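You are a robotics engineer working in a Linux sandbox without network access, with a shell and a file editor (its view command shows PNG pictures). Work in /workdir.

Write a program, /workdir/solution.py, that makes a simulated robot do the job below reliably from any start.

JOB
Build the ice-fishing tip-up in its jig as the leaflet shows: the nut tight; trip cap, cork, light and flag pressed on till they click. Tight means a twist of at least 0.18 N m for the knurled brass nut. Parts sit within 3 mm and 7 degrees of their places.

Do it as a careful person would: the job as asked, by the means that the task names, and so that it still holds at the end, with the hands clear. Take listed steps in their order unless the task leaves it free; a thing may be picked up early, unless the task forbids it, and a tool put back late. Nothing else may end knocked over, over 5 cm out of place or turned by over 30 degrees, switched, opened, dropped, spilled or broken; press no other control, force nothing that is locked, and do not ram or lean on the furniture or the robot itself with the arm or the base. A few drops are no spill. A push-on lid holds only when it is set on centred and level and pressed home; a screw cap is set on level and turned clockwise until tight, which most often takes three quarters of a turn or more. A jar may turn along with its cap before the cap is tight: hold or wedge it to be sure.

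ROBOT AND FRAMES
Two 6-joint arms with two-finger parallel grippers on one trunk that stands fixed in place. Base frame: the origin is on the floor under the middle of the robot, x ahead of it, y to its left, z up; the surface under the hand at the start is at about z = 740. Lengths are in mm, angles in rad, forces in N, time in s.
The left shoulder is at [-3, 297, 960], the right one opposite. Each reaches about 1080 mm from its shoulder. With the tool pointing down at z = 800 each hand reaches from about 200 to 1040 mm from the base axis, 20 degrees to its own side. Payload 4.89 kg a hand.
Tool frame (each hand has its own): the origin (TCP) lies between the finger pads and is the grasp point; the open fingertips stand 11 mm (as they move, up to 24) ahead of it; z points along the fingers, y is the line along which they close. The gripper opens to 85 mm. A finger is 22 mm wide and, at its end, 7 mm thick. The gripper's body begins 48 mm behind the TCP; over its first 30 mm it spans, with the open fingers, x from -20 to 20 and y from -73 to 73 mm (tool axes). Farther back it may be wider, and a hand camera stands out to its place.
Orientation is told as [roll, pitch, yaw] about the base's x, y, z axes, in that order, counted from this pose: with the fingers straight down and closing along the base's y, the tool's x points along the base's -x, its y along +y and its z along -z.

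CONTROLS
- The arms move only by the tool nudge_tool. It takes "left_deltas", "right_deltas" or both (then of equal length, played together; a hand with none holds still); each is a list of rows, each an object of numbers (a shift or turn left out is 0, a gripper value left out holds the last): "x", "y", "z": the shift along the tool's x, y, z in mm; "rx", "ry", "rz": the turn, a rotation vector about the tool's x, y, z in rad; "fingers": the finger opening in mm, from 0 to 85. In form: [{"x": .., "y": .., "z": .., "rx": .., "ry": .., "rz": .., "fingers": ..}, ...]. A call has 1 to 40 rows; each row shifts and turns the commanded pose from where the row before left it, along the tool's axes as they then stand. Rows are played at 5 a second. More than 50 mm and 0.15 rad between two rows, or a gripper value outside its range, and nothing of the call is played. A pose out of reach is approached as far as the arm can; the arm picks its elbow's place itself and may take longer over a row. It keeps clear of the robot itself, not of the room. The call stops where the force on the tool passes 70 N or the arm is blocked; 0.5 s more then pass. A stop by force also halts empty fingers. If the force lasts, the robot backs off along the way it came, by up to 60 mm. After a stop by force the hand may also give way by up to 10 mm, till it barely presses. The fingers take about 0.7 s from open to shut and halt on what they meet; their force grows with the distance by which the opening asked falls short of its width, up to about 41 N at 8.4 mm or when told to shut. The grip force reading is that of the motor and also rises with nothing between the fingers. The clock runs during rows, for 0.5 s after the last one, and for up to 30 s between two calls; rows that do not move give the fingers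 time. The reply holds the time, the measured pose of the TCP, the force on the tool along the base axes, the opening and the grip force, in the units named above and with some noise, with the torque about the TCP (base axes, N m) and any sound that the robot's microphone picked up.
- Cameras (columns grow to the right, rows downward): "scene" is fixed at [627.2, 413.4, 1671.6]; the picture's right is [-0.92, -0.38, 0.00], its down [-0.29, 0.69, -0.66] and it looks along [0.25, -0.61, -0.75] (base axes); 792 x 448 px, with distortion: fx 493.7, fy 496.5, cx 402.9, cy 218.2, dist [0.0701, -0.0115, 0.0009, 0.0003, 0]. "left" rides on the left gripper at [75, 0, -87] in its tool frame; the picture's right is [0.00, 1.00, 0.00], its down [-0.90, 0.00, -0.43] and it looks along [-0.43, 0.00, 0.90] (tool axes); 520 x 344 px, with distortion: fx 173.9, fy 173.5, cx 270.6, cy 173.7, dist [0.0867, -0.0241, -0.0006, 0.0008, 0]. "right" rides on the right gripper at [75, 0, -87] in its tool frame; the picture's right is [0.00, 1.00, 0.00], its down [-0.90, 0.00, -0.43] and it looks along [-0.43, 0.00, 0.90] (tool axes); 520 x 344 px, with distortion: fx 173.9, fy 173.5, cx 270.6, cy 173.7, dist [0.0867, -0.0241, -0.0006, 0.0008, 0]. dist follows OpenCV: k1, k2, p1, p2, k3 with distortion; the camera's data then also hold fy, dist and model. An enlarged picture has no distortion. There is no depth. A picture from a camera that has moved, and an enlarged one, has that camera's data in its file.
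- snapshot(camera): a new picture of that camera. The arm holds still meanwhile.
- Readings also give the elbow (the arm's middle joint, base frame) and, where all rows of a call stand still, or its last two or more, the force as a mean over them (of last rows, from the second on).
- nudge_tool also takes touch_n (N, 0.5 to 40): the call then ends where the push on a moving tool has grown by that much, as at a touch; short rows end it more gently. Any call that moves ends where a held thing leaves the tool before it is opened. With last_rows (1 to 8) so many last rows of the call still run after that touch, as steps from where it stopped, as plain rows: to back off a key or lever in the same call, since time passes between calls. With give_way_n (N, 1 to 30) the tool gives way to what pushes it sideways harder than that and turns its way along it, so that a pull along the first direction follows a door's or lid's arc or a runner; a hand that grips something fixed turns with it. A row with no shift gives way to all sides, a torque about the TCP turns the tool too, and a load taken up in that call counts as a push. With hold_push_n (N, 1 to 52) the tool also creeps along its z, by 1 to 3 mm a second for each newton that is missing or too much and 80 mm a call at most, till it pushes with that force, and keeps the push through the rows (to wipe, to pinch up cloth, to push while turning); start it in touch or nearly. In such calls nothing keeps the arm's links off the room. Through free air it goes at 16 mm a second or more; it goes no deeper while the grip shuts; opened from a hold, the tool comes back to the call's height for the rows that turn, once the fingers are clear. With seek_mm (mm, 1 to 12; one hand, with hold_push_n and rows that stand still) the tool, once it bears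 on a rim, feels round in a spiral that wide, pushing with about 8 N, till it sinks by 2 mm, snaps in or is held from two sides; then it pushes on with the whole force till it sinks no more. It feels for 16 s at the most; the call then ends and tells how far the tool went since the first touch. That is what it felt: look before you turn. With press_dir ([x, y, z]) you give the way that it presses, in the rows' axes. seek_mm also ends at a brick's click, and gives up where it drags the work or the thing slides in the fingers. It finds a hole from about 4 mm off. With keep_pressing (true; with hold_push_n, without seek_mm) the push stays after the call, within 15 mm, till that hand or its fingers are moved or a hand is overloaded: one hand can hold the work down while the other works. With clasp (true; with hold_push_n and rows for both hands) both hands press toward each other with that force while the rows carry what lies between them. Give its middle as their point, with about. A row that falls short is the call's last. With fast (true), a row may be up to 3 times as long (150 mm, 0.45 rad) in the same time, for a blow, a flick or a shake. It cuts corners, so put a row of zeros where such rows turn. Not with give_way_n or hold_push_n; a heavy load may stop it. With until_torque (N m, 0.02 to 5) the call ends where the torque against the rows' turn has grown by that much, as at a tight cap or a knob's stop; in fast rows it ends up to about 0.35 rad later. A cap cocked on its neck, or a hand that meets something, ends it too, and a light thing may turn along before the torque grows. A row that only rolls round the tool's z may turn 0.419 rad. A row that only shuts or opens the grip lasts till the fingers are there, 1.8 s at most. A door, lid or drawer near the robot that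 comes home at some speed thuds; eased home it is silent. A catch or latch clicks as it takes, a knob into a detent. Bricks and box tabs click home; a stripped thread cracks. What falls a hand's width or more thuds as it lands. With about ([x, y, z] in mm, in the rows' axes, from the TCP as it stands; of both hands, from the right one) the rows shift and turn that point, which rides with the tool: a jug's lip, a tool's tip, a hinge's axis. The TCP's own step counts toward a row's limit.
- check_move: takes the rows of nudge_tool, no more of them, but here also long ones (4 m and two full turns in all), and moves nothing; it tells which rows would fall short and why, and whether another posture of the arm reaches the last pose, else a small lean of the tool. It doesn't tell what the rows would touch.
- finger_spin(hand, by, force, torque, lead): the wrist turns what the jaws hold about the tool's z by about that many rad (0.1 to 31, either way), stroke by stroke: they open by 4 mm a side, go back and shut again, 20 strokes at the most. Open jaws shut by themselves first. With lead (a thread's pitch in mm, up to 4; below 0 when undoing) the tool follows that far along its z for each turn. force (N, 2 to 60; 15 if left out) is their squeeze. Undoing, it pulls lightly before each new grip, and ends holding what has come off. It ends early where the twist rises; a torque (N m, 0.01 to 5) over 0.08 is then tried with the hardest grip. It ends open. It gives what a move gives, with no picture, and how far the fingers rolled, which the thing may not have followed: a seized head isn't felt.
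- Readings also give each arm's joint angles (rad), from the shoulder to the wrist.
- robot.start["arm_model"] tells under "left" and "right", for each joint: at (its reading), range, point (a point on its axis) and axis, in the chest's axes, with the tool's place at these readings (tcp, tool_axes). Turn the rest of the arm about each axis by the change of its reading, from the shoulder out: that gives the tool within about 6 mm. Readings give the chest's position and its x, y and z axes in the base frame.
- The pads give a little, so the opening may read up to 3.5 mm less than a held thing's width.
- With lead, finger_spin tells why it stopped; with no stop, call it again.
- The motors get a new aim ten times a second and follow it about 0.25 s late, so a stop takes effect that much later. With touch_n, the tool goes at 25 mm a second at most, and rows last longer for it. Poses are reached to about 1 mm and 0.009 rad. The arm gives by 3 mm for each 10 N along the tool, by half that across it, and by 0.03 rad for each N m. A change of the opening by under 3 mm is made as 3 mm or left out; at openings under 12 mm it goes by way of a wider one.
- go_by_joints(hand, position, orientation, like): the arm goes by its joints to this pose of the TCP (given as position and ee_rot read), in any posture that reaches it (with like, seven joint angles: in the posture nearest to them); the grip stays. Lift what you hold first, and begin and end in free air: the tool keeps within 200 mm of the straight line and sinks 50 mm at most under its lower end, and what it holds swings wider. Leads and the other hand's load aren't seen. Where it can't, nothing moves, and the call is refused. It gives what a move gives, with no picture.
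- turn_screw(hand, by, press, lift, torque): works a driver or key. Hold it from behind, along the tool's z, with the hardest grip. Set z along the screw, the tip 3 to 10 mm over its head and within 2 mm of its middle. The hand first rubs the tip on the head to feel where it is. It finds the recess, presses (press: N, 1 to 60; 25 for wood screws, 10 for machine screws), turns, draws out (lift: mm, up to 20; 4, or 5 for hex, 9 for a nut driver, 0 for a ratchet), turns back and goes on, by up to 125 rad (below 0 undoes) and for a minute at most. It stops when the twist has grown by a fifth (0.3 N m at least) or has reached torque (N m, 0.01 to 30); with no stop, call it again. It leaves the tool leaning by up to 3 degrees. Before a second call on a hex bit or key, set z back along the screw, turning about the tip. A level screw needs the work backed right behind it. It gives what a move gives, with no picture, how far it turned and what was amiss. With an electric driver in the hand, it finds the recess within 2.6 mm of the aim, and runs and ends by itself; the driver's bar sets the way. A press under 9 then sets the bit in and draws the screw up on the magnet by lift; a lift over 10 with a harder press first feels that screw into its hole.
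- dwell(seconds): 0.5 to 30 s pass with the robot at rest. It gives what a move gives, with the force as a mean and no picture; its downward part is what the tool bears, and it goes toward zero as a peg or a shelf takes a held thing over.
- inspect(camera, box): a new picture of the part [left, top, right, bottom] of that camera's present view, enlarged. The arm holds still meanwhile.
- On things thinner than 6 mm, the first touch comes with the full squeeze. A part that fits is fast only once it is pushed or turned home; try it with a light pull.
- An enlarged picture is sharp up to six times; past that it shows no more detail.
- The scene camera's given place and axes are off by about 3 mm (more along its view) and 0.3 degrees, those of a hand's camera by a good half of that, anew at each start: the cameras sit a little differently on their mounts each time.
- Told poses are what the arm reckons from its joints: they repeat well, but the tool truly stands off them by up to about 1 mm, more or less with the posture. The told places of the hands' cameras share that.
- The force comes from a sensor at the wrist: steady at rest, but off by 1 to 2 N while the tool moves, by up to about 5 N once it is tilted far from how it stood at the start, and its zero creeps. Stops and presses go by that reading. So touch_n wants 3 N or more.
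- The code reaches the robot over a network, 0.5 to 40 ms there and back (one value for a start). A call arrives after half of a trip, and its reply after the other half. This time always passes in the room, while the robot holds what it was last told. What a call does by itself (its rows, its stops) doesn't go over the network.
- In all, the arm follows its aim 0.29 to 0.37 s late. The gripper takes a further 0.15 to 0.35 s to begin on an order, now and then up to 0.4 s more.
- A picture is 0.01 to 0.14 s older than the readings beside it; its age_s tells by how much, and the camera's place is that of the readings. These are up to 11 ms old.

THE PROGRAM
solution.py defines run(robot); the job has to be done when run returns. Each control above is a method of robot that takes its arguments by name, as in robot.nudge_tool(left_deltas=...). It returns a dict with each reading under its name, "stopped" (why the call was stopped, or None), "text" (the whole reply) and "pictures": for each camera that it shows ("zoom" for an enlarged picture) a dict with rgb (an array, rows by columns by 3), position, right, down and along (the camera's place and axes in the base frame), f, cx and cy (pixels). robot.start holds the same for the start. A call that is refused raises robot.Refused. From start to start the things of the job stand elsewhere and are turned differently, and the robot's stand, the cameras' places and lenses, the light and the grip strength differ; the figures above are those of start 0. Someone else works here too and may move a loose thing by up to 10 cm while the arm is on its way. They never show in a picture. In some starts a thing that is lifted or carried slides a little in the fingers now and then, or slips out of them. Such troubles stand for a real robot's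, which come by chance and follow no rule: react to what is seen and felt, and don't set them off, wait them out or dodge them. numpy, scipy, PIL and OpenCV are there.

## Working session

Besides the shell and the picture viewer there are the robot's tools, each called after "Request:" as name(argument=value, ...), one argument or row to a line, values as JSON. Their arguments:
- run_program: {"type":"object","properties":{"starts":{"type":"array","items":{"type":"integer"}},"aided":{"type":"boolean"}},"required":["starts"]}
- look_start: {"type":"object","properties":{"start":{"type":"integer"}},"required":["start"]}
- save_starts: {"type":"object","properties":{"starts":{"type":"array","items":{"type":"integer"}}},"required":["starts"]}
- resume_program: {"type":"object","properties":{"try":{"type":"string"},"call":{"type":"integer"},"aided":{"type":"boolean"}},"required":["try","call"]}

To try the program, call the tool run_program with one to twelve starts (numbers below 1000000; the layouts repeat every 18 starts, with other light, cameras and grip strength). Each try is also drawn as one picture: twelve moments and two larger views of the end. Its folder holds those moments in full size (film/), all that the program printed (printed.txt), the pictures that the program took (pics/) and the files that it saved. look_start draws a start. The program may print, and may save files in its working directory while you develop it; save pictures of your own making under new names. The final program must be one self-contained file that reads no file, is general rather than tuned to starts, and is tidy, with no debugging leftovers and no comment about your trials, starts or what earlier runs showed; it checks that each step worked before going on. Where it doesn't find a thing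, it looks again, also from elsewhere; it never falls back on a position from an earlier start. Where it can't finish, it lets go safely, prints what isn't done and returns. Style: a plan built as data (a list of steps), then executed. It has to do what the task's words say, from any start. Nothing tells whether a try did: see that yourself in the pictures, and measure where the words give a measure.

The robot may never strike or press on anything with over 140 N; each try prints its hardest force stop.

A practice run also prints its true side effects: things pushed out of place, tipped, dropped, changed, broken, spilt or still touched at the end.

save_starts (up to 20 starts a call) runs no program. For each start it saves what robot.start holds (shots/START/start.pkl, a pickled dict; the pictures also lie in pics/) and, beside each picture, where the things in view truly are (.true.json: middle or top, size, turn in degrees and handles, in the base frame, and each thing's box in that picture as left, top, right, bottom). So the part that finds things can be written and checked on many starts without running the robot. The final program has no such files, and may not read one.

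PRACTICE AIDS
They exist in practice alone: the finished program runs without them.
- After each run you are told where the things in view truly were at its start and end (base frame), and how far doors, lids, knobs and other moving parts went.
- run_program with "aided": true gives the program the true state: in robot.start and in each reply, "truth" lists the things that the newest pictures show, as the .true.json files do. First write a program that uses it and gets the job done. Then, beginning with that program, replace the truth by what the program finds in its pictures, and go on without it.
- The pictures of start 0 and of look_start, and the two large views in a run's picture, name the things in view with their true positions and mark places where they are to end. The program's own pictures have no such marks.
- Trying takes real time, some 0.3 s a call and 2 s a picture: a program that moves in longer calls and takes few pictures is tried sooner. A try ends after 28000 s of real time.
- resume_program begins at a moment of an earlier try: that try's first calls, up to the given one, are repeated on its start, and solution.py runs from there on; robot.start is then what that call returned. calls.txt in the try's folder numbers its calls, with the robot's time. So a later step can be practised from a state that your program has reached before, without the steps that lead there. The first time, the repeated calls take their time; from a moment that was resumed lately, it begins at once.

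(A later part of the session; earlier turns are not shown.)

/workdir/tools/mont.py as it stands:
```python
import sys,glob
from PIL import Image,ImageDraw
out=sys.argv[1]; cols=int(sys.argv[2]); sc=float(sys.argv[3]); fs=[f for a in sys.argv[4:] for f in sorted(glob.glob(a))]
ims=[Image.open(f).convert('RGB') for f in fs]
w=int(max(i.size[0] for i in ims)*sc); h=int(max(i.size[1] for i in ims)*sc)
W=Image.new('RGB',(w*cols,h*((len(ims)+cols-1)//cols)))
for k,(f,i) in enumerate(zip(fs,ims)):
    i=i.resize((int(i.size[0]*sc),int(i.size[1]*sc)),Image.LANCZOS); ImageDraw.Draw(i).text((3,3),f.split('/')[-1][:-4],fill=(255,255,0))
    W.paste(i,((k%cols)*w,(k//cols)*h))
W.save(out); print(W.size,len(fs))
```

```bash
cd /workdir; d=$(ls -d runs/* | tail -1); cut -c1-110 $d/printed.txt; ls $d; python3 - <<E
import pickle,numpy as np
from scipy.spatial.transform import Rotation as Ro
from PIL import Image
import os
D=pickle.load(open('$d/data.pkl','rb'))
os.makedirs('pics/g',exist_ok=True)
for i,d in enumerate(D):
    p=d['pic']; R=Ro.from_euler('xyz',d['rot']).as_matrix()@np.diag([-1.,1,-1])
    if i%6==0: print(i,d['tag'],np.round(R.T@(p['position']-d['pos']),1),np.round(R.T@p['right'],4),np.round(R.T@p['along'],4),p['f'])
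    Image.fromarray(p['rgb']).save(f"pics/g/{i:02d}_{d['tag'].replace(' ','_')}.png")
E
ls pics/g | tr '\n' ' '
```

```text
22 jig: t=29.6 p=[820.7, -210.0, 983.3] rot=[0.0, -0.178, 0.0] F=[-0.7, -0.6, -0.3] T=[0.05, -0.11, 0.0] w=85.
29 jig: t=34.7 p=[869.5, -224.7, 988.7] rot=[0.0, 0.003, 1.569] F=[-0.1, -0.7, 0.0] T=[0.09, -0.02, 0.01] w=85
36 jig: t=42.0 p=[870.1, -194.7, 988.8] rot=[0.004, 0.0, -1.567] F=[-0.3, -0.4, 0.3] T=[0.05, -0.05, 0.0] w=85
43 jig: t=46.5 p=[878.8, -211.4, 1000.0] rot=[-0.002, 0.0, -2.969] F=[-0.1, 0.3, -0.4] T=[-0.05, 0.0, -0.01] w
50 jig: t=53.8 p=[743.0, -209.7, 944.4] rot=[0.002, -0.606, 0.003] F=[-1.7, -1.5, -0.7] T=[0.11, -0.26, 0.08] 
57 shaft: t=58.0 p=[852.5, -460.0, 979.8] rot=[-0.002, -0.351, -0.005] F=[-1.0, -0.8, -0.3] T=[0.07, -0.16, 0.
64 shaft: t=63.1 p=[909.6, -457.8, 990.9] rot=[0.0, 0.002, -1.567] F=[0.0, 0.1, 0.2] T=[-0.02, 0.0, 0.0] w=85.
71 shaft: t=68.5 p=[793.5, -459.9, 941.7] rot=[0.003, -0.782, 0.0] F=[-2.2, -1.7, -0.9] T=[0.12, -0.33, 0.13] 
78 line spool: t=73.3 p=[976.0, -267.1, 854.5] rot=[0.002, -0.265, 0.002] F=[-0.6, -0.8, -0.2] T=[0.05, -0.11,
82 line spool: t=78.0 p=[937.5, -275.0, 841.6] rot=[0.003, -0.698, 0.175] F=[-2.1, -1.3, -0.1] T=[0.07, -0.26,
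86 red drag washer: t=83.2 p=[863.0, 10.0, 851.1] rot=[0.005, -0.26, -0.002] F=[-0.5, -0.7, -0.2] T=[0.06, -0.
90 red drag washer: t=87.9 p=[823.9, 2.5, 839.7] rot=[0.002, -0.698, 0.175] F=[-2.0, -1.1, -0.7] T=[0.06, -0.2
94 black guide tube: t=95.4 p=[786.6, -404.5, 853.6] rot=[0.002, -0.088, -0.002] F=[0.0, 0.3, -0.1] T=[-0.05, 
98 black guide tube: t=100.3 p=[732.8, -410.4, 842.1] rot=[0.0, -0.698, 0.171] F=[-2.2, -1.8, -0.3] T=[0.14, -
102 pale cross stick: t=105.6 p=[659.1, -102.8, 883.0] rot=[-0.002, -0.087, -0.005] F=[-0.3, -0.4, 0.4] T=[0.0
107 pale cross stick: t=110.3 p=[585.0, -116.8, 855.7] rot=[-0.002, -0.7, 0.181] F=[-1.9, -1.6, -0.3] T=[0.11,
112 orange flag stick: t=115.1 p=[792.8, -25.9, 882.3] rot=[0.002, -0.089, 0.0] F=[0.3, -0.5, -0.3] T=[0.04, 0
117 orange flag stick: t=119.8 p=[718.4, -40.0, 855.1] rot=[0.002, -0.696, 0.178] F=[-2.1, -1.5, -0.5] T=[0.1,
122 steel top washer: t=125.0 p=[863.8, 65.6, 852.6] rot=[-0.002, -0.262, 0.006] F=[-0.5, -0.6, 0.1] T=[0.05, 
126 steel top washer: t=129.7 p=[823.5, 56.2, 840.0] rot=[0.0, -0.698, 0.175] F=[-2.0, -1.4, -0.8] T=[0.09, -0
130 knurled brass nut: t=135.8 p=[969.0, -386.0, 842.7] rot=[0.005, -0.262, -0.002] F=[-0.8, -0.2, -0.4] T=[0.
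134 knurled brass nut: t=140.2 p=[931.6, -398.6, 874.0] rot=[-0.194, -0.67, 0.304] F=[-2.2, -0.9, 4.3] T=[-0.2
138 black trip cap: t=145.7 p=[949.6, -676.7, 845.0] rot=[0.0, -0.262, 0.002] F=[-0.9, -0.5, -0.1] T=[0.04, -0
142 black trip cap: t=150.3 p=[909.8, -685.0, 832.3] rot=[0.002, -0.698, 0.175] F=[-2.2, -1.4, -1.3] T=[0.1, -
146 red signal flag: t=155.3 p=[895.6, -723.7, 842.0] rot=[0.003, -0.091, 0.005] F=[-0.2, -0.5, 0.0] T=[0.06, 
151 red signal flag: t=160.1 p=[839.7, -731.7, 829.1] rot=[0.005, -0.698, 0.168] F=[-2.1, -1.4, -0.4] T=[0.09,
156 green strike light: t=166.0 p=[682.1, -323.7, 845.3] rot=[0.005, -0.089, 0.003] F=[-0.2, 0.0, 0.1] T=[-0.0
160 green strike light: t=170.8 p=[625.4, -332.1, 832.1] rot=[0.011, -0.698, 0.168] F=[-1.6, -1.6, -1.0] T=[0.
164 hook cork: t=177.3 p=[765.5, -337.6, 844.3] rot=[0.002, -0.082, 0.002] F=[-0.2, -0.2, 0.2] T=[-0.01, -0.04
168 hook cork: t=182.2 p=[708.6, -346.7, 832.3] rot=[0.003, -0.698, 0.171] F=[-1.9, -1.5, -0.4] T=[0.11, -0.24
172 rack: t=189.3 p=[848.0, 28.2, 870.5] rot=[0.001, -0.264, 0.349] F=[-0.7, -0.5, 0.0] T=[0.02, -0.09, -0.01]
calls.txt
data.pkl
film
film.png
pics
printed.txt
solution.py
0 wide [ 74.6   0.6 -87.3] [2.0000e-04 1.0001e+00 4.0000e-04] [-4.313e-01 -4.000e-04  9.022e-01] 173.9
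6 survey [ 75.    0.9 -87.4] [-7.0000e-04  1.0001e+00  9.0000e-04] [-0.4307 -0.0011  0.9025] 361.0
12 jig [ 74.3   0.4 -87.1] [-4.e-04  1.e+00  3.e-04] [-4.314e-01 -3.000e-04  9.021e-01] 1042.8
18 jig [ 75.6   0.1 -87.1] [ 1.e-04  1.e+00 -9.e-04] [-4.302e-01  9.000e-04  9.028e-01] 1044.8
24 jig [ 75.5  -0.6 -87.1] [2.e-04 1.e+00 0.e+00] [-4.299e-01  1.000e-04  9.029e-01] 1059.5
30 shaft [ 74.7   0.6 -87.1] [-1.e-04  1.e+00 -9.e-04] [-4.305e-01  8.000e-04  9.026e-01] 1044.8
36 shaft [ 75.9   0.5 -87.4] [-1.e-04  1.e+00 -7.e-04] [-4.311e-01  5.000e-04  9.023e-01] 748.3
42 line spool [ 74.6   0.7 -87.1] [-7.000e-04  9.999e-01  9.000e-04] [-0.4316 -0.0011  0.902 ] 1010.0
48 pale cross stick [ 74.9   0.4 -87. ] [-5.e-04  1.e+00 -9.e-04] [-4.312e-01  4.000e-04  9.023e-01] 1044.8
54 orange flag stick [ 74.6   0.6 -87.1] [-1.0000e-04  1.0001e+00  1.4000e-03] [-0.431  -0.0012  0.9023] 1044.8
60 black trip cap [ 74.7   0.7 -87.2] [0.e+00 1.e+00 9.e-04] [-4.313e-01 -8.000e-04  9.022e-01] 867.2
66 green strike light [ 74.9   0.7 -86.7] [-8.e-04  1.e+00  2.e-03] [-0.432  -0.0021  0.9019] 1044.8
72 leaf [ 74.8   0.9 -86.7] [-9.e-04  1.e+00  8.e-04] [-0.4321 -0.0011  0.9019] 173.9
00_wide.png 01_survey.png 02_survey.png 03_survey.png 04_survey.png 05_survey.png 06_survey.png 07_survey.png 08_survey.png 09_jig.png 10_jig.png 11_jig.png 12_jig.png 13_jig.png 14_jig.png 15_jig.png 16_jig.png 17_jig.png 18_jig.png 19_jig.png 20_jig.png 21_jig.png 22_jig.png 23_jig.png 24_jig.png 25_jig.png 26_jig.png 27_jig.png 28_jig.png 29_shaft.png 30_shaft.png 31_shaft.png 32_shaft.png 33_shaft.png 34_shaft.png 35_shaft.png 36_shaft.png 37_shaft.png 38_shaft.png 39_shaft.png 40_shaft.png 41_line_spool.png 42_line_spool.png 43_red_drag_washer.png 44_red_drag_washer.png 45_black_guide_tube.png 46_black_guide_tube.png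 47_pale_cross_stick.png 48_pale_cross_stick.png 49_pale_cross_stick.png 50_pale_cross_stick.png 51_orange_flag_stick.png 52_orange_flag_stick.png 53_orange_flag_stick.png 54_orange_flag_stick.png 55_steel_top_washer.png 56_steel_top_washer.png 57_knurled_brass_nut.png 58_knurled_brass_nut.png 59_black_trip_cap.png 60_black_trip_cap.png 61_red_signal_flag.png 62_red_signal_flag.png 63_red_signal_flag.png 64_red_signal_flag.png 65_green_strike_light.png 66_green_strike_light.png 67_hook_cork.png 68_hook_cork.png 69_rack.png 70_leaf.png 71_leaf.png 72_leaf.png 73_leaf.png 74_grip.png 75_grip.png 76_grip.png 77_grip.png 
```

```bash
cd /workdir; python3 tools/mont.py pics/a.png 3 1 'pics/g/0[0-8]*' 'pics/g/7[0-2]*'; python3 tools/mont.py pics/b.png 4 .85 'pics/g/09*' 'pics/g/1[0-6]*' 'pics/g/2[5-9]*' 'pics/g/3[0-2]*' 'pics/g/3[7-9]*' 'pics/g/69*';  python3 tools/mont.py pics/c.png 5 .7 'pics/g/4[1-9]*' 'pics/g/5*' 'pics/g/6[0-8]*'; python3 tools/mont.py pics/d.png 2 1.3 'pics/g/7[4-7]*'
```

```text
(1560, 1388) 12
(1768, 1470) 20
(1820, 1452) 28
(1352, 902) 4
```

View /workdir/pics/a.png

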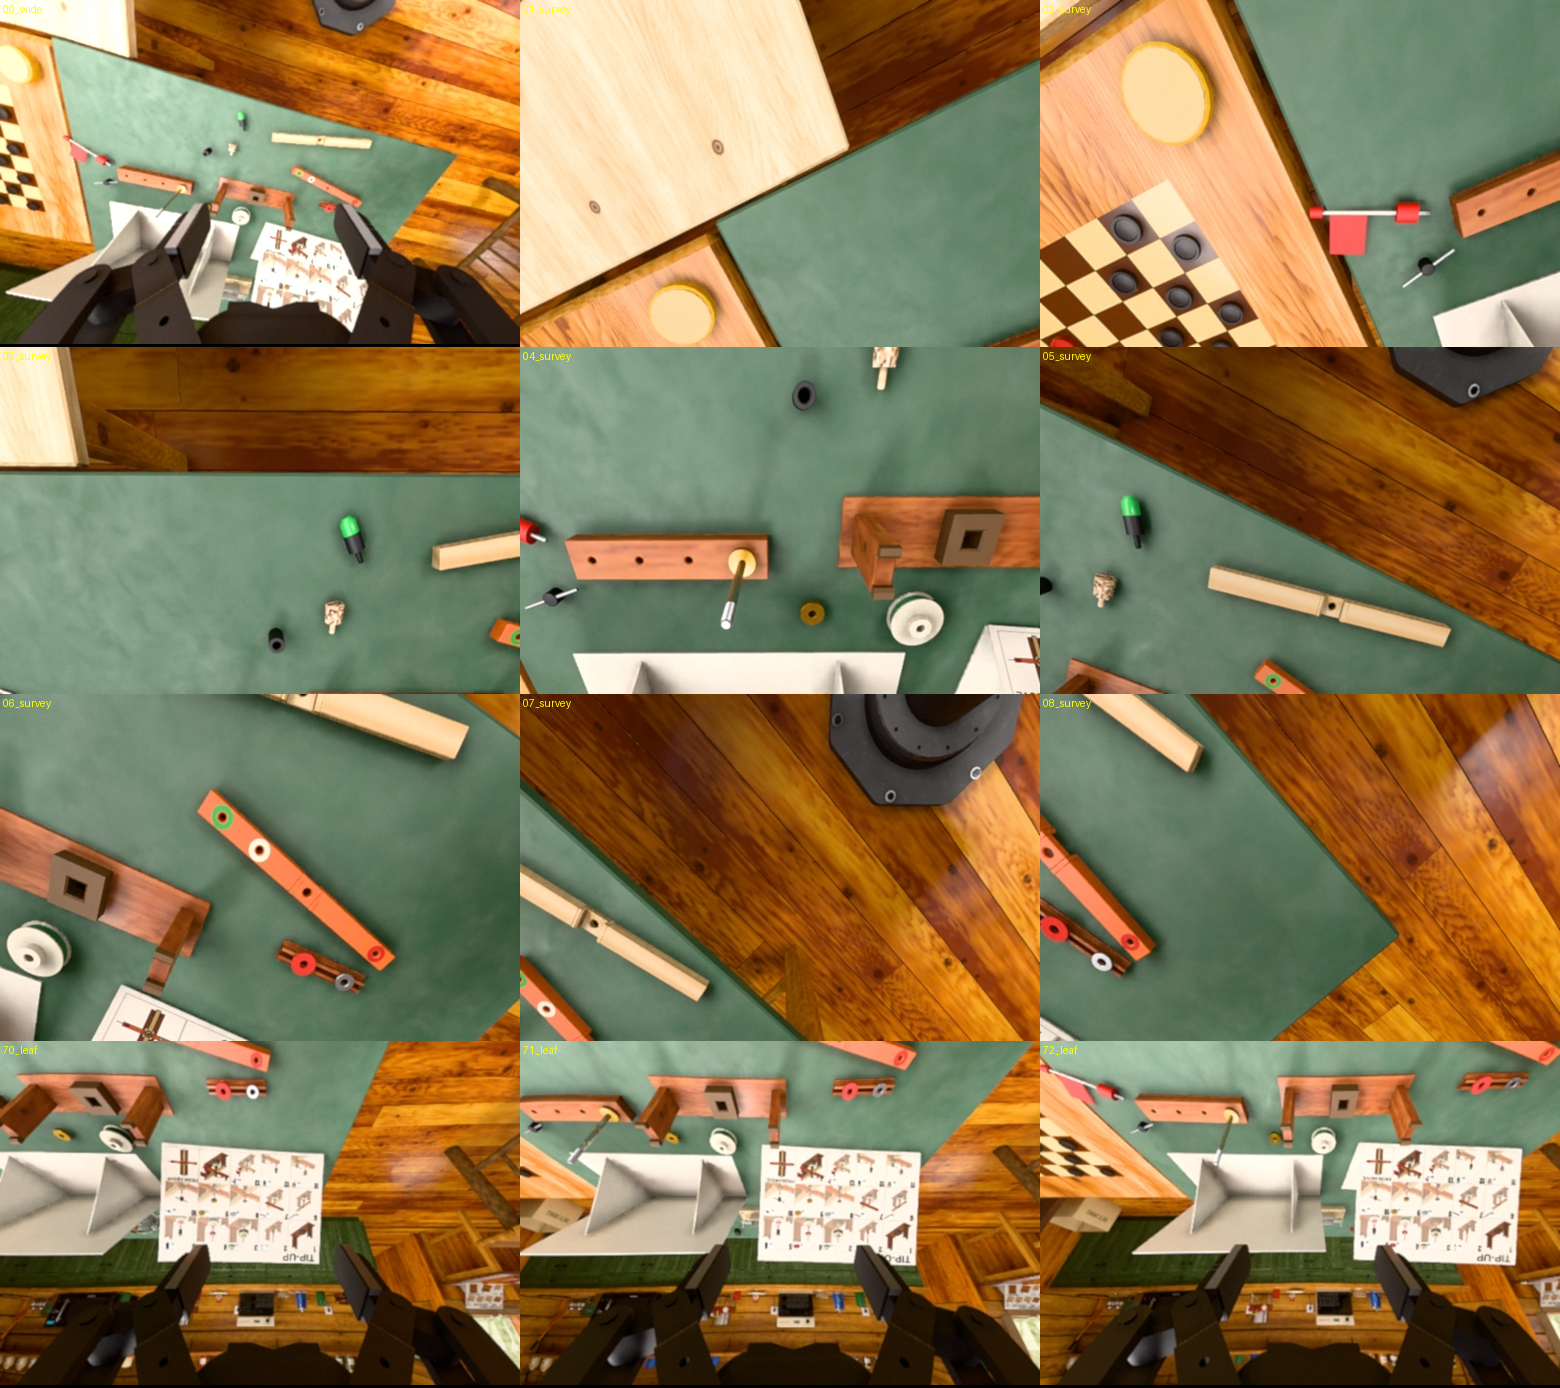

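View /workdir/pics/b.png

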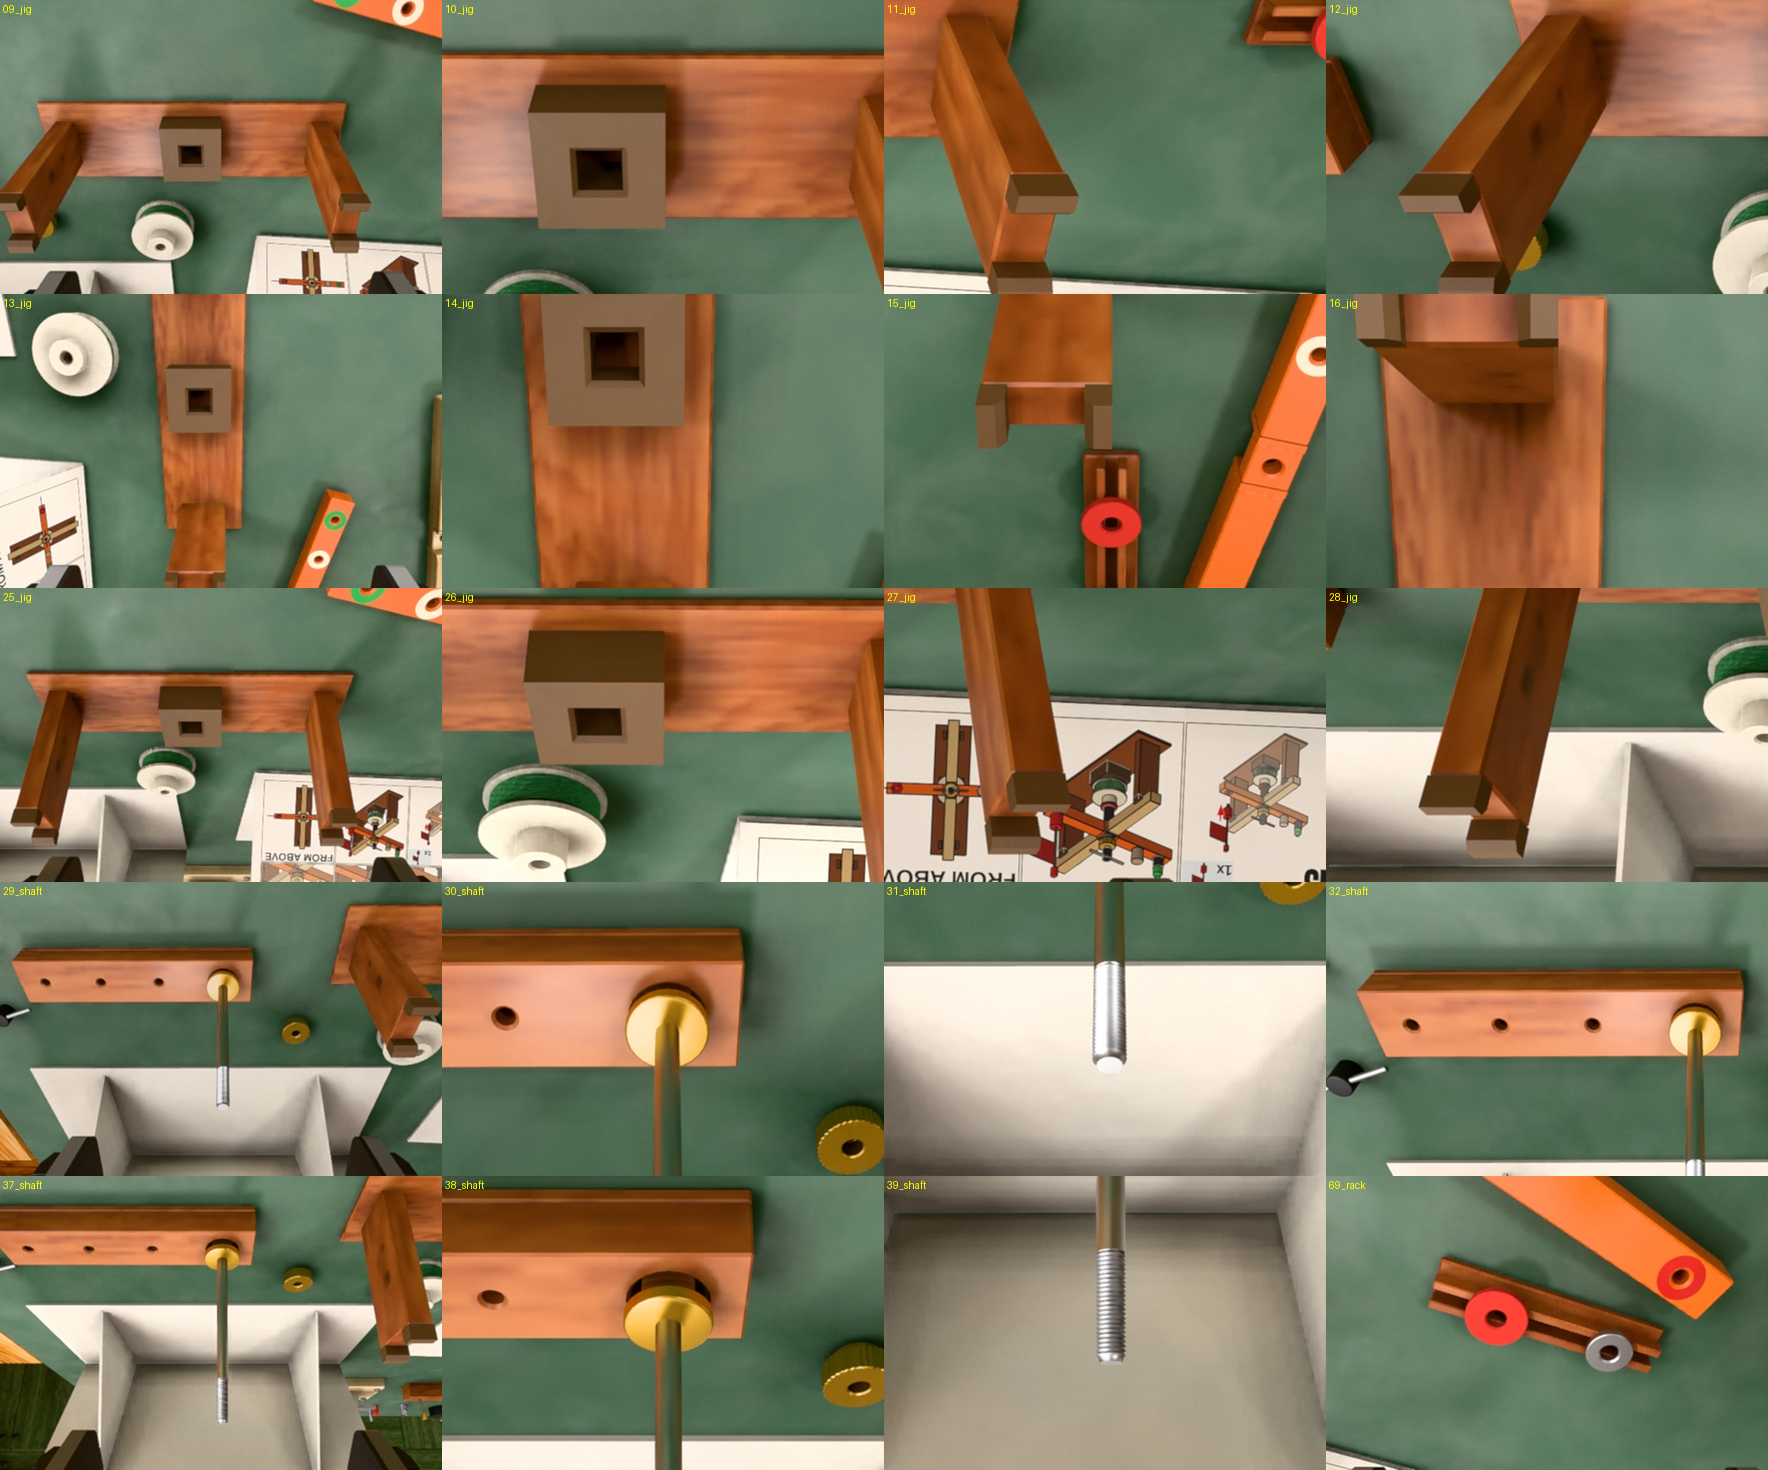

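View /workdir/pics/c.png

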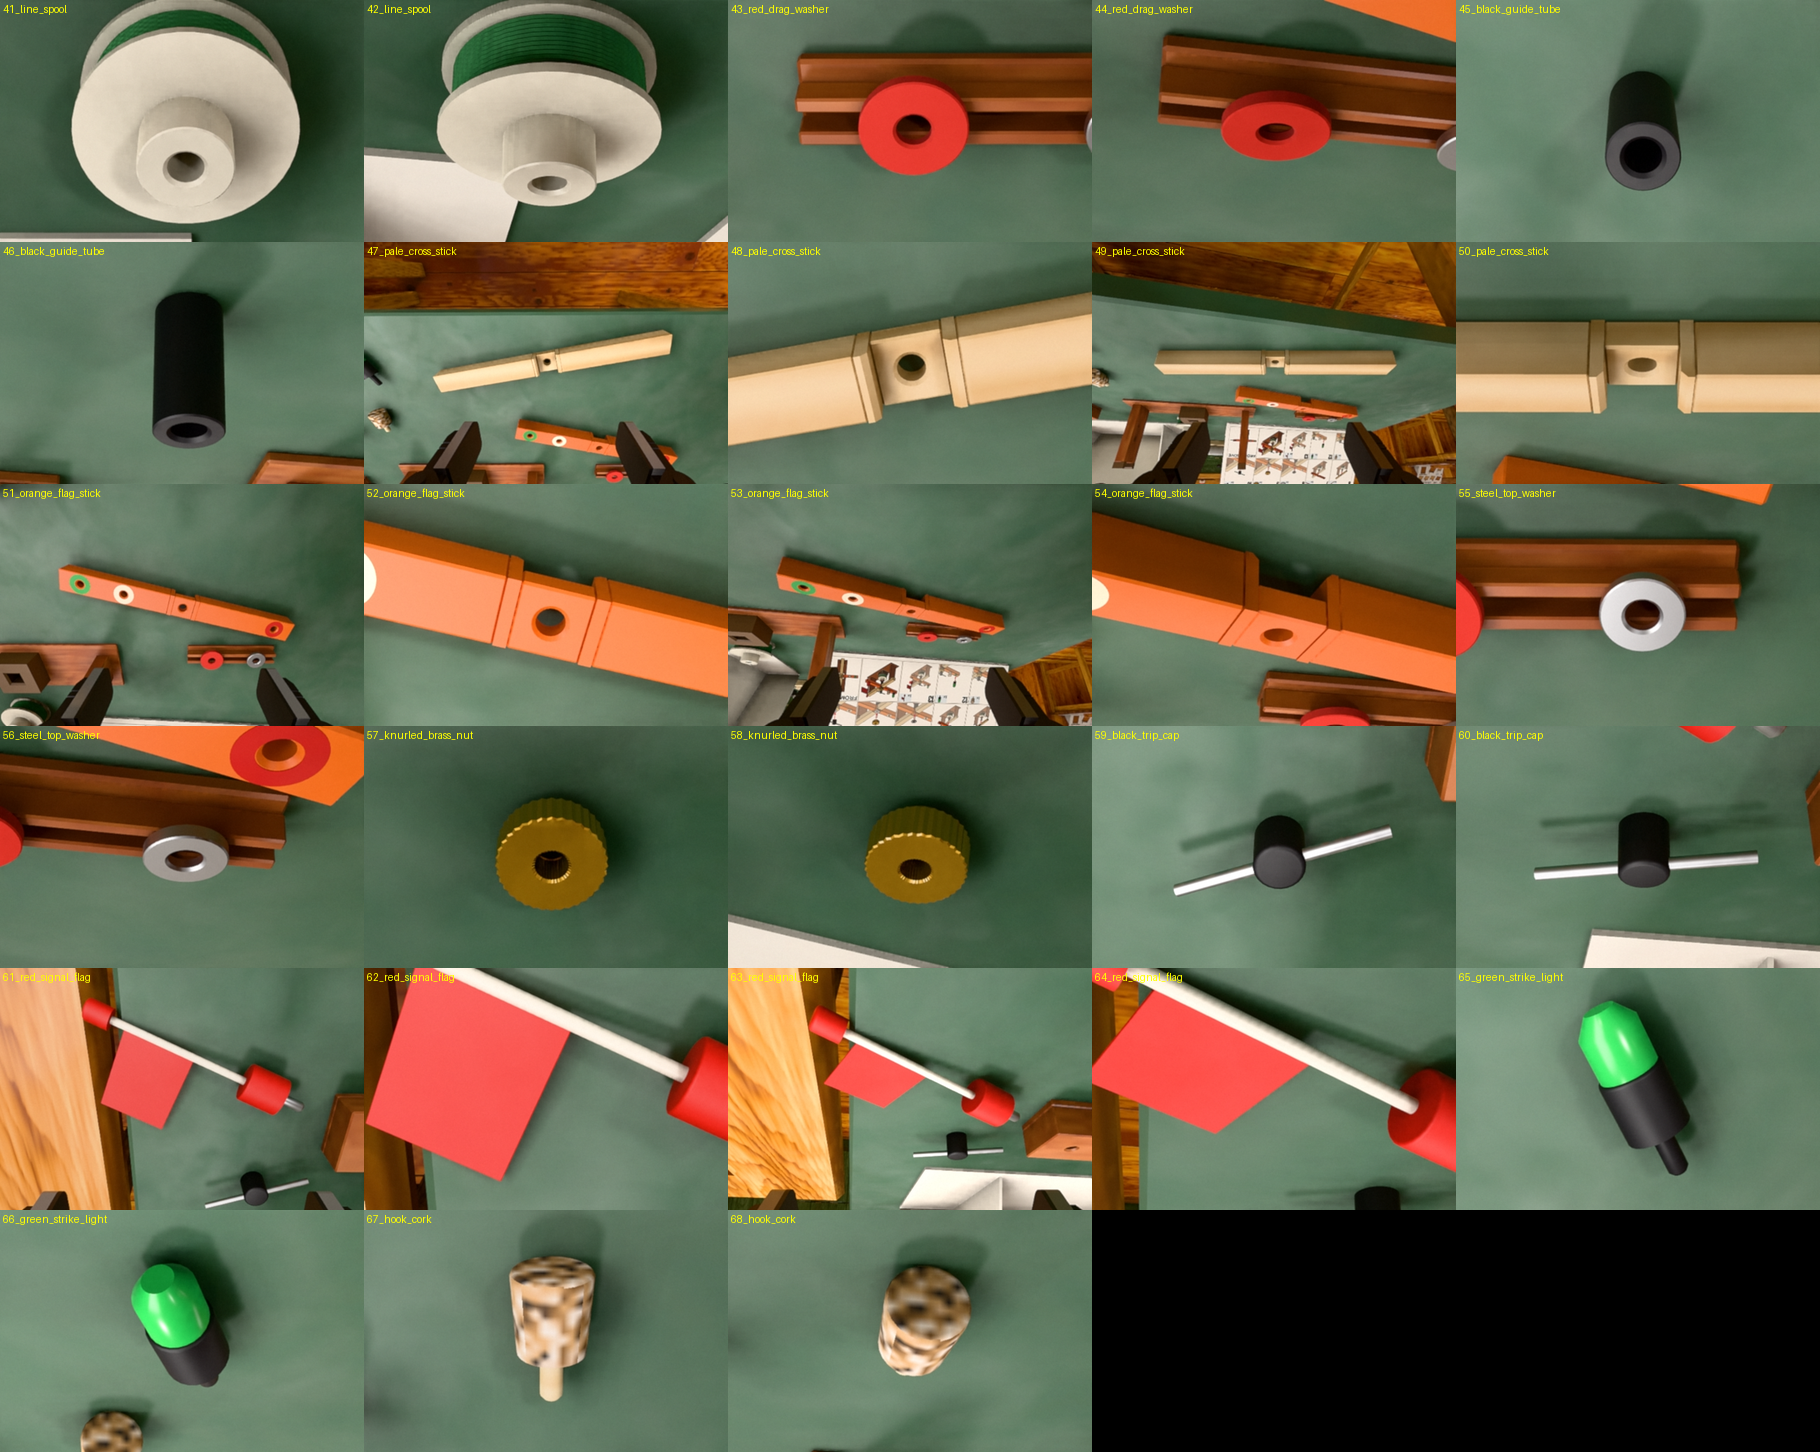

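View /workdir/pics/d.png

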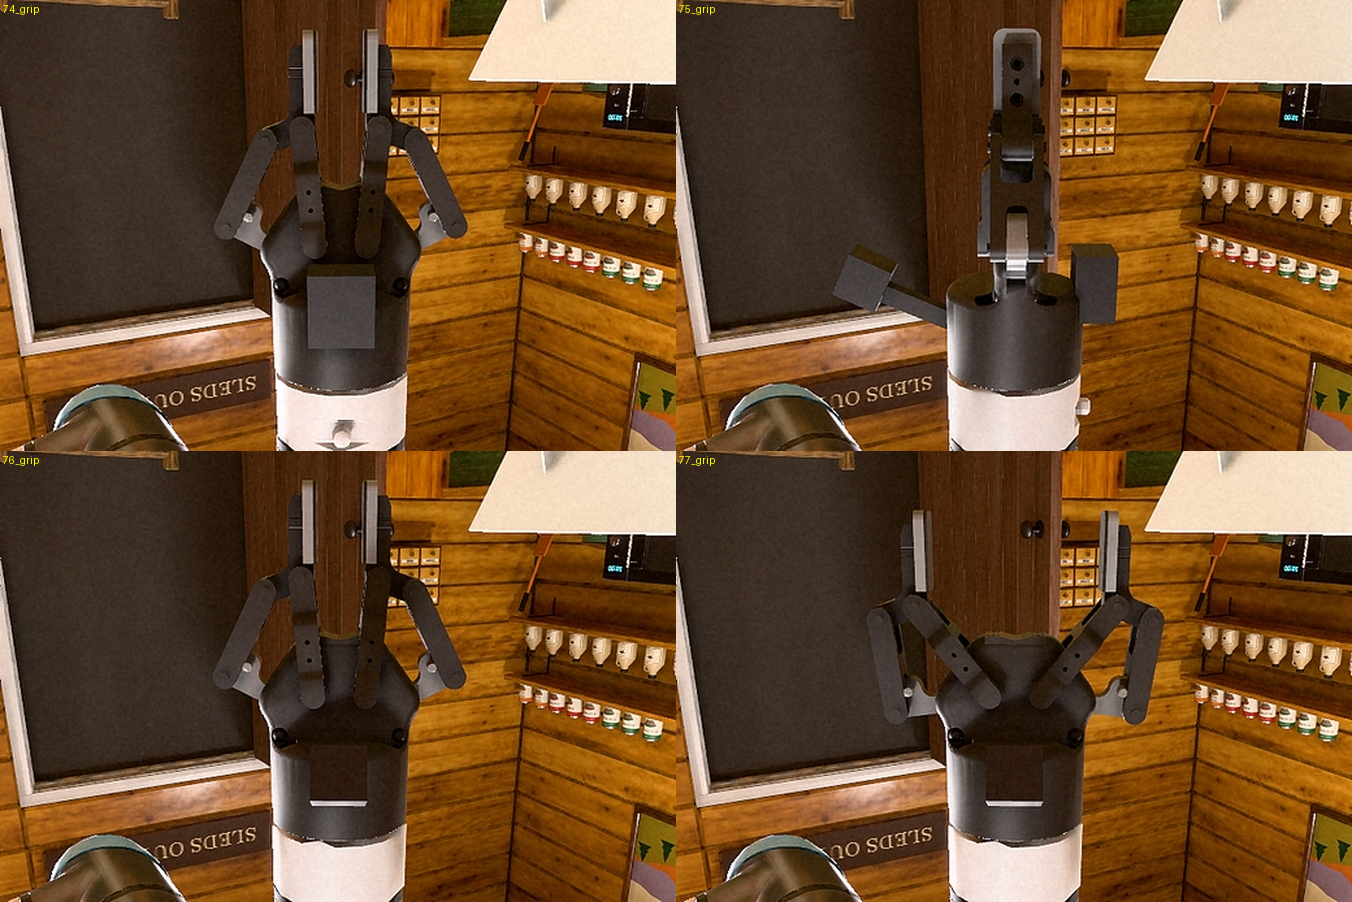

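```bash
mkdir -p /workdir/src; cd /workdir; cat > src/10_geometry.py <<'E'
import itertools
import math
from dataclasses import dataclass, field
from functools import cached_property, lru_cache

import cv2
import numpy as np
from scipy.spatial.transform import Rotation

# ---------------------------------------------------------------------------
# Frames. A pose is a 4 x 4 matrix; lengths are in mm, turns in degrees.
# ---------------------------------------------------------------------------

X, Y, Z = np.eye(3)
FINGERS_DOWN = np.diag([-1.0, 1.0, -1.0, 1.0])


def unit(v):
    return v / np.maximum(np.linalg.norm(v, axis=-1, keepdims=True), 1e-9)


def shift(x=0.0, y=0.0, z=0.0):
    pose = np.eye(4)
    pose[:3, 3] = x, y, z
    return pose


def turn(axis, degrees=1.0):
    pose = np.eye(4)
    pose[:3, :3] = cv2.Rodrigues(np.asarray(axis, float) * math.radians(degrees))[0]
    return pose


def inverse(pose):
    return np.linalg.inv(pose)


def carry(pose, points):
    return np.asarray(points) @ pose[:3, :3].T + pose[:3, 3]


def turn_of(pose):
    """The pose's rotation vector in rad."""
    return Rotation.from_matrix(pose[:3, :3]).as_rotvec()


def heading(v):
    return math.degrees(math.atan2(v[1], v[0]))


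def angle_between(a, b):
    return math.degrees(math.acos(np.clip(unit(a) @ unit(b), -1, 1)))


def swing(a, b):
    """The least turn that takes direction a to direction b."""
    return turn(unit(np.cross(a, b)), angle_between(a, b))


def about(point, rotation):
    return shift(*point) @ rotation @ shift(*-np.asarray(point, float))


def spaced(low, high, step):
    """Middles of equal cells that are about a step long."""
    n = max(1, round((high - low) / step))
    return low + (np.arange(n) + 0.5) * (high - low) / n


# ---------------------------------------------------------------------------
# Shapes. One description serves both for seeing a thing and for avoiding it.
# ---------------------------------------------------------------------------

def slab(start, ray, half):
    """Stretch of each ray that lies within +-half, for every coordinate."""
    ray = np.where(np.abs(ray) < 1e-9, 1e-9, ray)
    a, b = (-half - start) / ray, (half - start) / ray
    return np.minimum(a, b), np.maximum(a, b)


def outside(excess):
    """Signed distance from the amounts by which a point exceeds each extent."""
    return np.sqrt(sum(np.maximum(e, 0) ** 2 for e in excess)) + np.minimum(np.maximum.reduce(excess), 0)


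class Block:
    """A box given by its ranges in x, y and z."""

    def __init__(self, x, y, z, colour=None, pose=np.eye(4)):
        spans = np.array([(-s / 2, s / 2) if np.isscalar(s) else sorted(s) for s in (x, y, z)], float)
        self.half = (spans[:, 1] - spans[:, 0]) / 2
        self.pose = pose @ shift(*spans.mean(axis=1))
        self.colour = colour

    def distance(self, p):
        return outside([np.abs(p[..., i]) - self.half[i] for i in range(3)])

    def crossing(self, start, ray, shrink):
        near, far = slab(start, ray, np.maximum(self.half - shrink, 0.05))
        return near.max(axis=1), far.min(axis=1)

    def hull(self):
        return np.array(list(itertools.product((-1, 1), repeat=3))) * self.half

    def creases(self, step):
        for i in range(3):
            along = spaced(-self.half[i], self.half[i], step)
            for corner in self.hull():
                if corner[i] > 0:
                    points = np.tile(corner, (len(along), 1))
                    points[:, i] = along
                    yield points, np.tile(np.eye(3)[i], (len(along), 1))

    def contours(self, eye, step):
        return []

    def faces(self, step):
        for i, side in itertools.product(range(3), (-1, 1)):
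            axes = [[side * h] if k == i else spaced(-h, h, step) for k, h in enumerate(self.half)]
            points = np.array(list(itertools.product(*axes)))
            yield points, np.tile(side * np.eye(3)[i], (len(points), 1))


class Round:
    """A cylinder or cone along z, with diameters at its two ends and maybe a bore."""

    def __init__(self, z, diameter, colour=None, bore=0.0, pose=np.eye(4)):
        self.radii = np.broadcast_to(diameter, 2) / 2
        self.half = (z[1] - z[0]) / 2
        self.pose = pose @ shift(z=z[0] + self.half)
        self.colour, self.bore = colour, bore / 2

    def radius(self, z):
        return np.interp(z, (-self.half, self.half), self.radii)

    @staticmethod
    def circle(radius, z, step):
        a = spaced(0, 2 * math.pi, min(step / radius, 0.8))
        out = np.stack([np.cos(a), np.sin(a), 0 * a], axis=1)
        return out * radius + Z * z, out

    def distance(self, p):
        return outside([np.hypot(p[..., 0], p[..., 1]) - self.radii.max(), np.abs(p[..., 2]) - self.half])

    def crossing(self, start, ray, shrink):
        radius = self.radii.mean() - max(shrink, np.ptp(self.radii) / 2)
        a = np.maximum((ray[:, :2] ** 2).sum(axis=1), 1e-9)
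        middle = -(start[:, :2] * ray[:, :2]).sum(axis=1) / a
        square = middle ** 2 - ((start[:, :2] ** 2).sum(axis=1) - radius ** 2) / a
        reach = np.where(square > 0, np.sqrt(np.abs(square)), -1)
        near, far = slab(start[:, 2], ray[:, 2], max(self.half - shrink, 0.01))
        return np.maximum(near, middle - reach), np.minimum(far, middle + reach)

    def hull(self):
        return np.vstack([self.circle(r, z, 0.3 * r)[0] for r, z in zip(self.radii, (-self.half, self.half))])

    def creases(self, step):
        for radius, z in zip(self.radii, (-self.half, self.half)):
            for r in (radius, self.bore) if self.bore else (radius,):
                points, out = self.circle(r, z, step)
                yield points, np.cross(Z, out)

    def contours(self, eye, step):
        slope = (self.radii[1] - self.radii[0]) / (2 * self.half)
        cosine = (self.radii.mean() + slope * eye[2]) / max(math.hypot(*eye[:2]), 1e-6)
        if abs(cosine) < 1 and self.half > 1:
            z = spaced(-self.half, self.half, step)
            for side in (-1, 1):
                a = math.atan2(eye[1], eye[0]) + side * math.acos(cosine)
                out = np.array([math.cos(a), math.sin(a), 0])
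                yield np.outer(self.radius(z), out) + np.outer(z, Z), np.tile(unit(Z + slope * out), (len(z), 1))

    def faces(self, step):
        if self.half > 0.2:
            for z in spaced(-self.half, self.half, step):
                yield self.circle(self.radius(z), z, step)
        for radius, side in zip(self.radii, (-1, 1)):
            for r in spaced(self.bore, radius, step):
                points, _ = self.circle(r, side * self.half, step)
                yield points, np.tile(side * Z, (len(points), 1))


class Shape:
    """A union of solids; step is the spacing of the points that stand for it."""

    def __init__(self, solids, step):
        self.solids, self.step = solids, step
        self.local = [inverse(s.pose) for s in solids]
        self.hull = np.vstack([carry(s.pose, s.hull()) for s in solids])
        self.middle = (self.hull.min(axis=0) + self.hull.max(axis=0)) / 2
        self.radius = np.linalg.norm(self.hull - self.middle, axis=1).max()

    def distance(self, points):
        return np.minimum.reduce([s.distance(carry(t, points)) for s, t in zip(self.solids, self.local)])

    def hides(self, points, eye, shrink=0.35):
        """Which points the shape covers for an eye; all in the shape's frame."""
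        hidden = np.zeros(len(points), bool)
        for solid, local in zip(self.solids, self.local):
            start = carry(local, points)
            near, far = solid.crossing(start, carry(local, eye) - start, shrink)
            hidden |= np.maximum(near, 1e-3) < np.minimum(far, 1)
        return hidden

    def gather(self, pieces_of):
        """Points, their directions and their solids' numbers, over all solids."""
        pieces = [(carry(s.pose, p), d @ s.pose[:3, :3].T, np.full(len(p), i))
                  for i, s in enumerate(self.solids) for p, d in pieces_of(s, self.local[i])]
        pieces.append((np.empty((0, 3)), np.empty((0, 3)), np.empty(0, int)))
        return [np.concatenate(column) for column in zip(*pieces)]

    @cached_property
    def creases(self):
        return self.gather(lambda s, _: s.creases(self.step / 2))

    @cached_property
    def skin(self):
        points, normals, owner = self.gather(lambda s, _: s.faces(self.step))
        bare = self.distance(points + 0.3 * normals) > -0.05 - 0.5 * self.taper
        return points[bare], normals[bare], owner[bare]

    @cached_property
    def taper(self):
        return 2 * max([np.ptp(s.radii) for s in self.solids if isinstance(s, Round)], default=0)

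    @cached_property
    def cloud(self):
        return np.vstack([self.skin[0], self.creases[0][::2], self.hull])

    def edges(self, eye):
        """Points and tangents of the edges that an eye sees."""
        contours = self.gather(lambda s, local: s.contours(carry(local, eye), self.step / 2))
        points, tangents = (np.vstack([self.creases[i], contours[i]]) for i in (0, 1))
        seen = ~self.hides(points, eye)
        return points[seen], tangents[seen]
E
cat > tools/rect.py <<'E'
import pickle,numpy as np,cv2,sys
from scipy.spatial.transform import Rotation as Ro
D=pickle.load(open('runs/007_start18/data.pkl','rb'))
def rect(i,O,U,V,ur,vr,s=3,g=10):
    p=D[i]['pic']; u=np.arange(ur[0],ur[1],1/s); v=np.arange(vr[0],vr[1],1/s)
    P=np.array(O)+u[None,:,None]*np.array(U)+v[:,None,None]*np.array(V)-p['position']
    z=P@p['along']; x=P@p['right']/z; y=P@p['down']/z
    if 'dist' in p:
        r2=x*x+y*y; k=1+p['dist'][0]*r2+p['dist'][1]*r2*r2; x=x*k;y=y*k
    im=cv2.remap(p['rgb'],(x*p['f']+p['cx']-.5).astype('f4'),(y*p['f']+p['cy']-.5).astype('f4'),cv2.INTER_CUBIC)[...,::-1].copy()
    o=im.copy()
    for a in range(int(np.ceil(ur[0]/g))*g,int(ur[1]),g):
        c=int((a-ur[0])*s); cv2.line(o,(c,0),(c,9999),(255,255,0),1)
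        if (a//g)%2==0: cv2.putText(im,str(a),(c-8,10),0,.35,(0,255,255),1); cv2.putText(o,str(a),(c-8,10),0,.35,(0,255,255),1)
    for a in range(int(np.ceil(vr[0]/g))*g,int(vr[1]),g):
        c=int((a-vr[0])*s); cv2.line(o,(0,c),(9999,c),(255,255,0),1)
        if (a//g)%2==0: cv2.putText(im,str(a),(0,c+3),0,.35,(0,255,255),1); cv2.putText(o,str(a),(0,c+3),0,.35,(0,255,255),1)
    return cv2.addWeighted(im,.7,o,.3,0)
if __name__=='__main__':
    out=[]
    for i,ax in [(75,0),(74,1),(77,1)]:
        R=Ro.from_euler('xyz',D[i]['rot']).as_matrix()@np.diag([-1.,1,-1])
        out.append(rect(i,D[i]['pos'],R[:,ax],R[:,2],(-75,110) if ax==0 else (-85,85),(-170,35)))
    cv2.imwrite('pics/a.png',np.hstack(out))
    def tri(obs):
        A=np.zeros((3,3));b=np.zeros(3)
        for i,u,v in obs:
            p=D[i]['pic']; K=np.array([[p['f'],0,p['cx']],[0,p.get('fy',p['f']),p['cy']],[0,0,1]])
            x,y=cv2.undistortPoints(np.array([[[u,v]]],float),K,p.get('dist',np.zeros(5)))[0,0]
            d=p['along']+x*p['right']+y*p['down']; d/=np.linalg.norm(d); M=np.eye(3)-np.outer(d,d); A+=M;b+=M@p['position']
        return np.linalg.solve(A,b).round(0)
    print('leaf bottom R',tri([(70,163,102),(71,242,104),(72,319,102)]))
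    print('leaf bottom L',tri([(70,323,109),(71,401,111),(72,481,108)]))
    print('leaf top R',tri([(70,158,221),(71,236,221),(72,314,218)]))
    print('leaf top L',tri([(70,320,223),(71,396,224),(72,476,222)]))
    print('stand base L',tri([(70,126,112),(71,206,114),(72,283,114)]))
    print('stand base R',tri([(71,50,112),(72,128,112)]))
    print('stand top L',tri([(70,88,213),(71,190,213),(72,286,210)]))
    print('stand top R',tri([(71,0,214),(72,92,212)]))
E
python3 tools/rect.py
```

```text
leaf bottom R [ 997. -174.  744.]
leaf bottom L [1021.  241.  746.]
leaf top R [1145. -187. 1008.]
leaf top L [1177.  236. 1005.]
stand base L [1012. -266.  766.]
stand base R [1029. -675.  749.]
stand top L [1049. -267. 1016.]
stand top R [1085. -694. 1003.]
```

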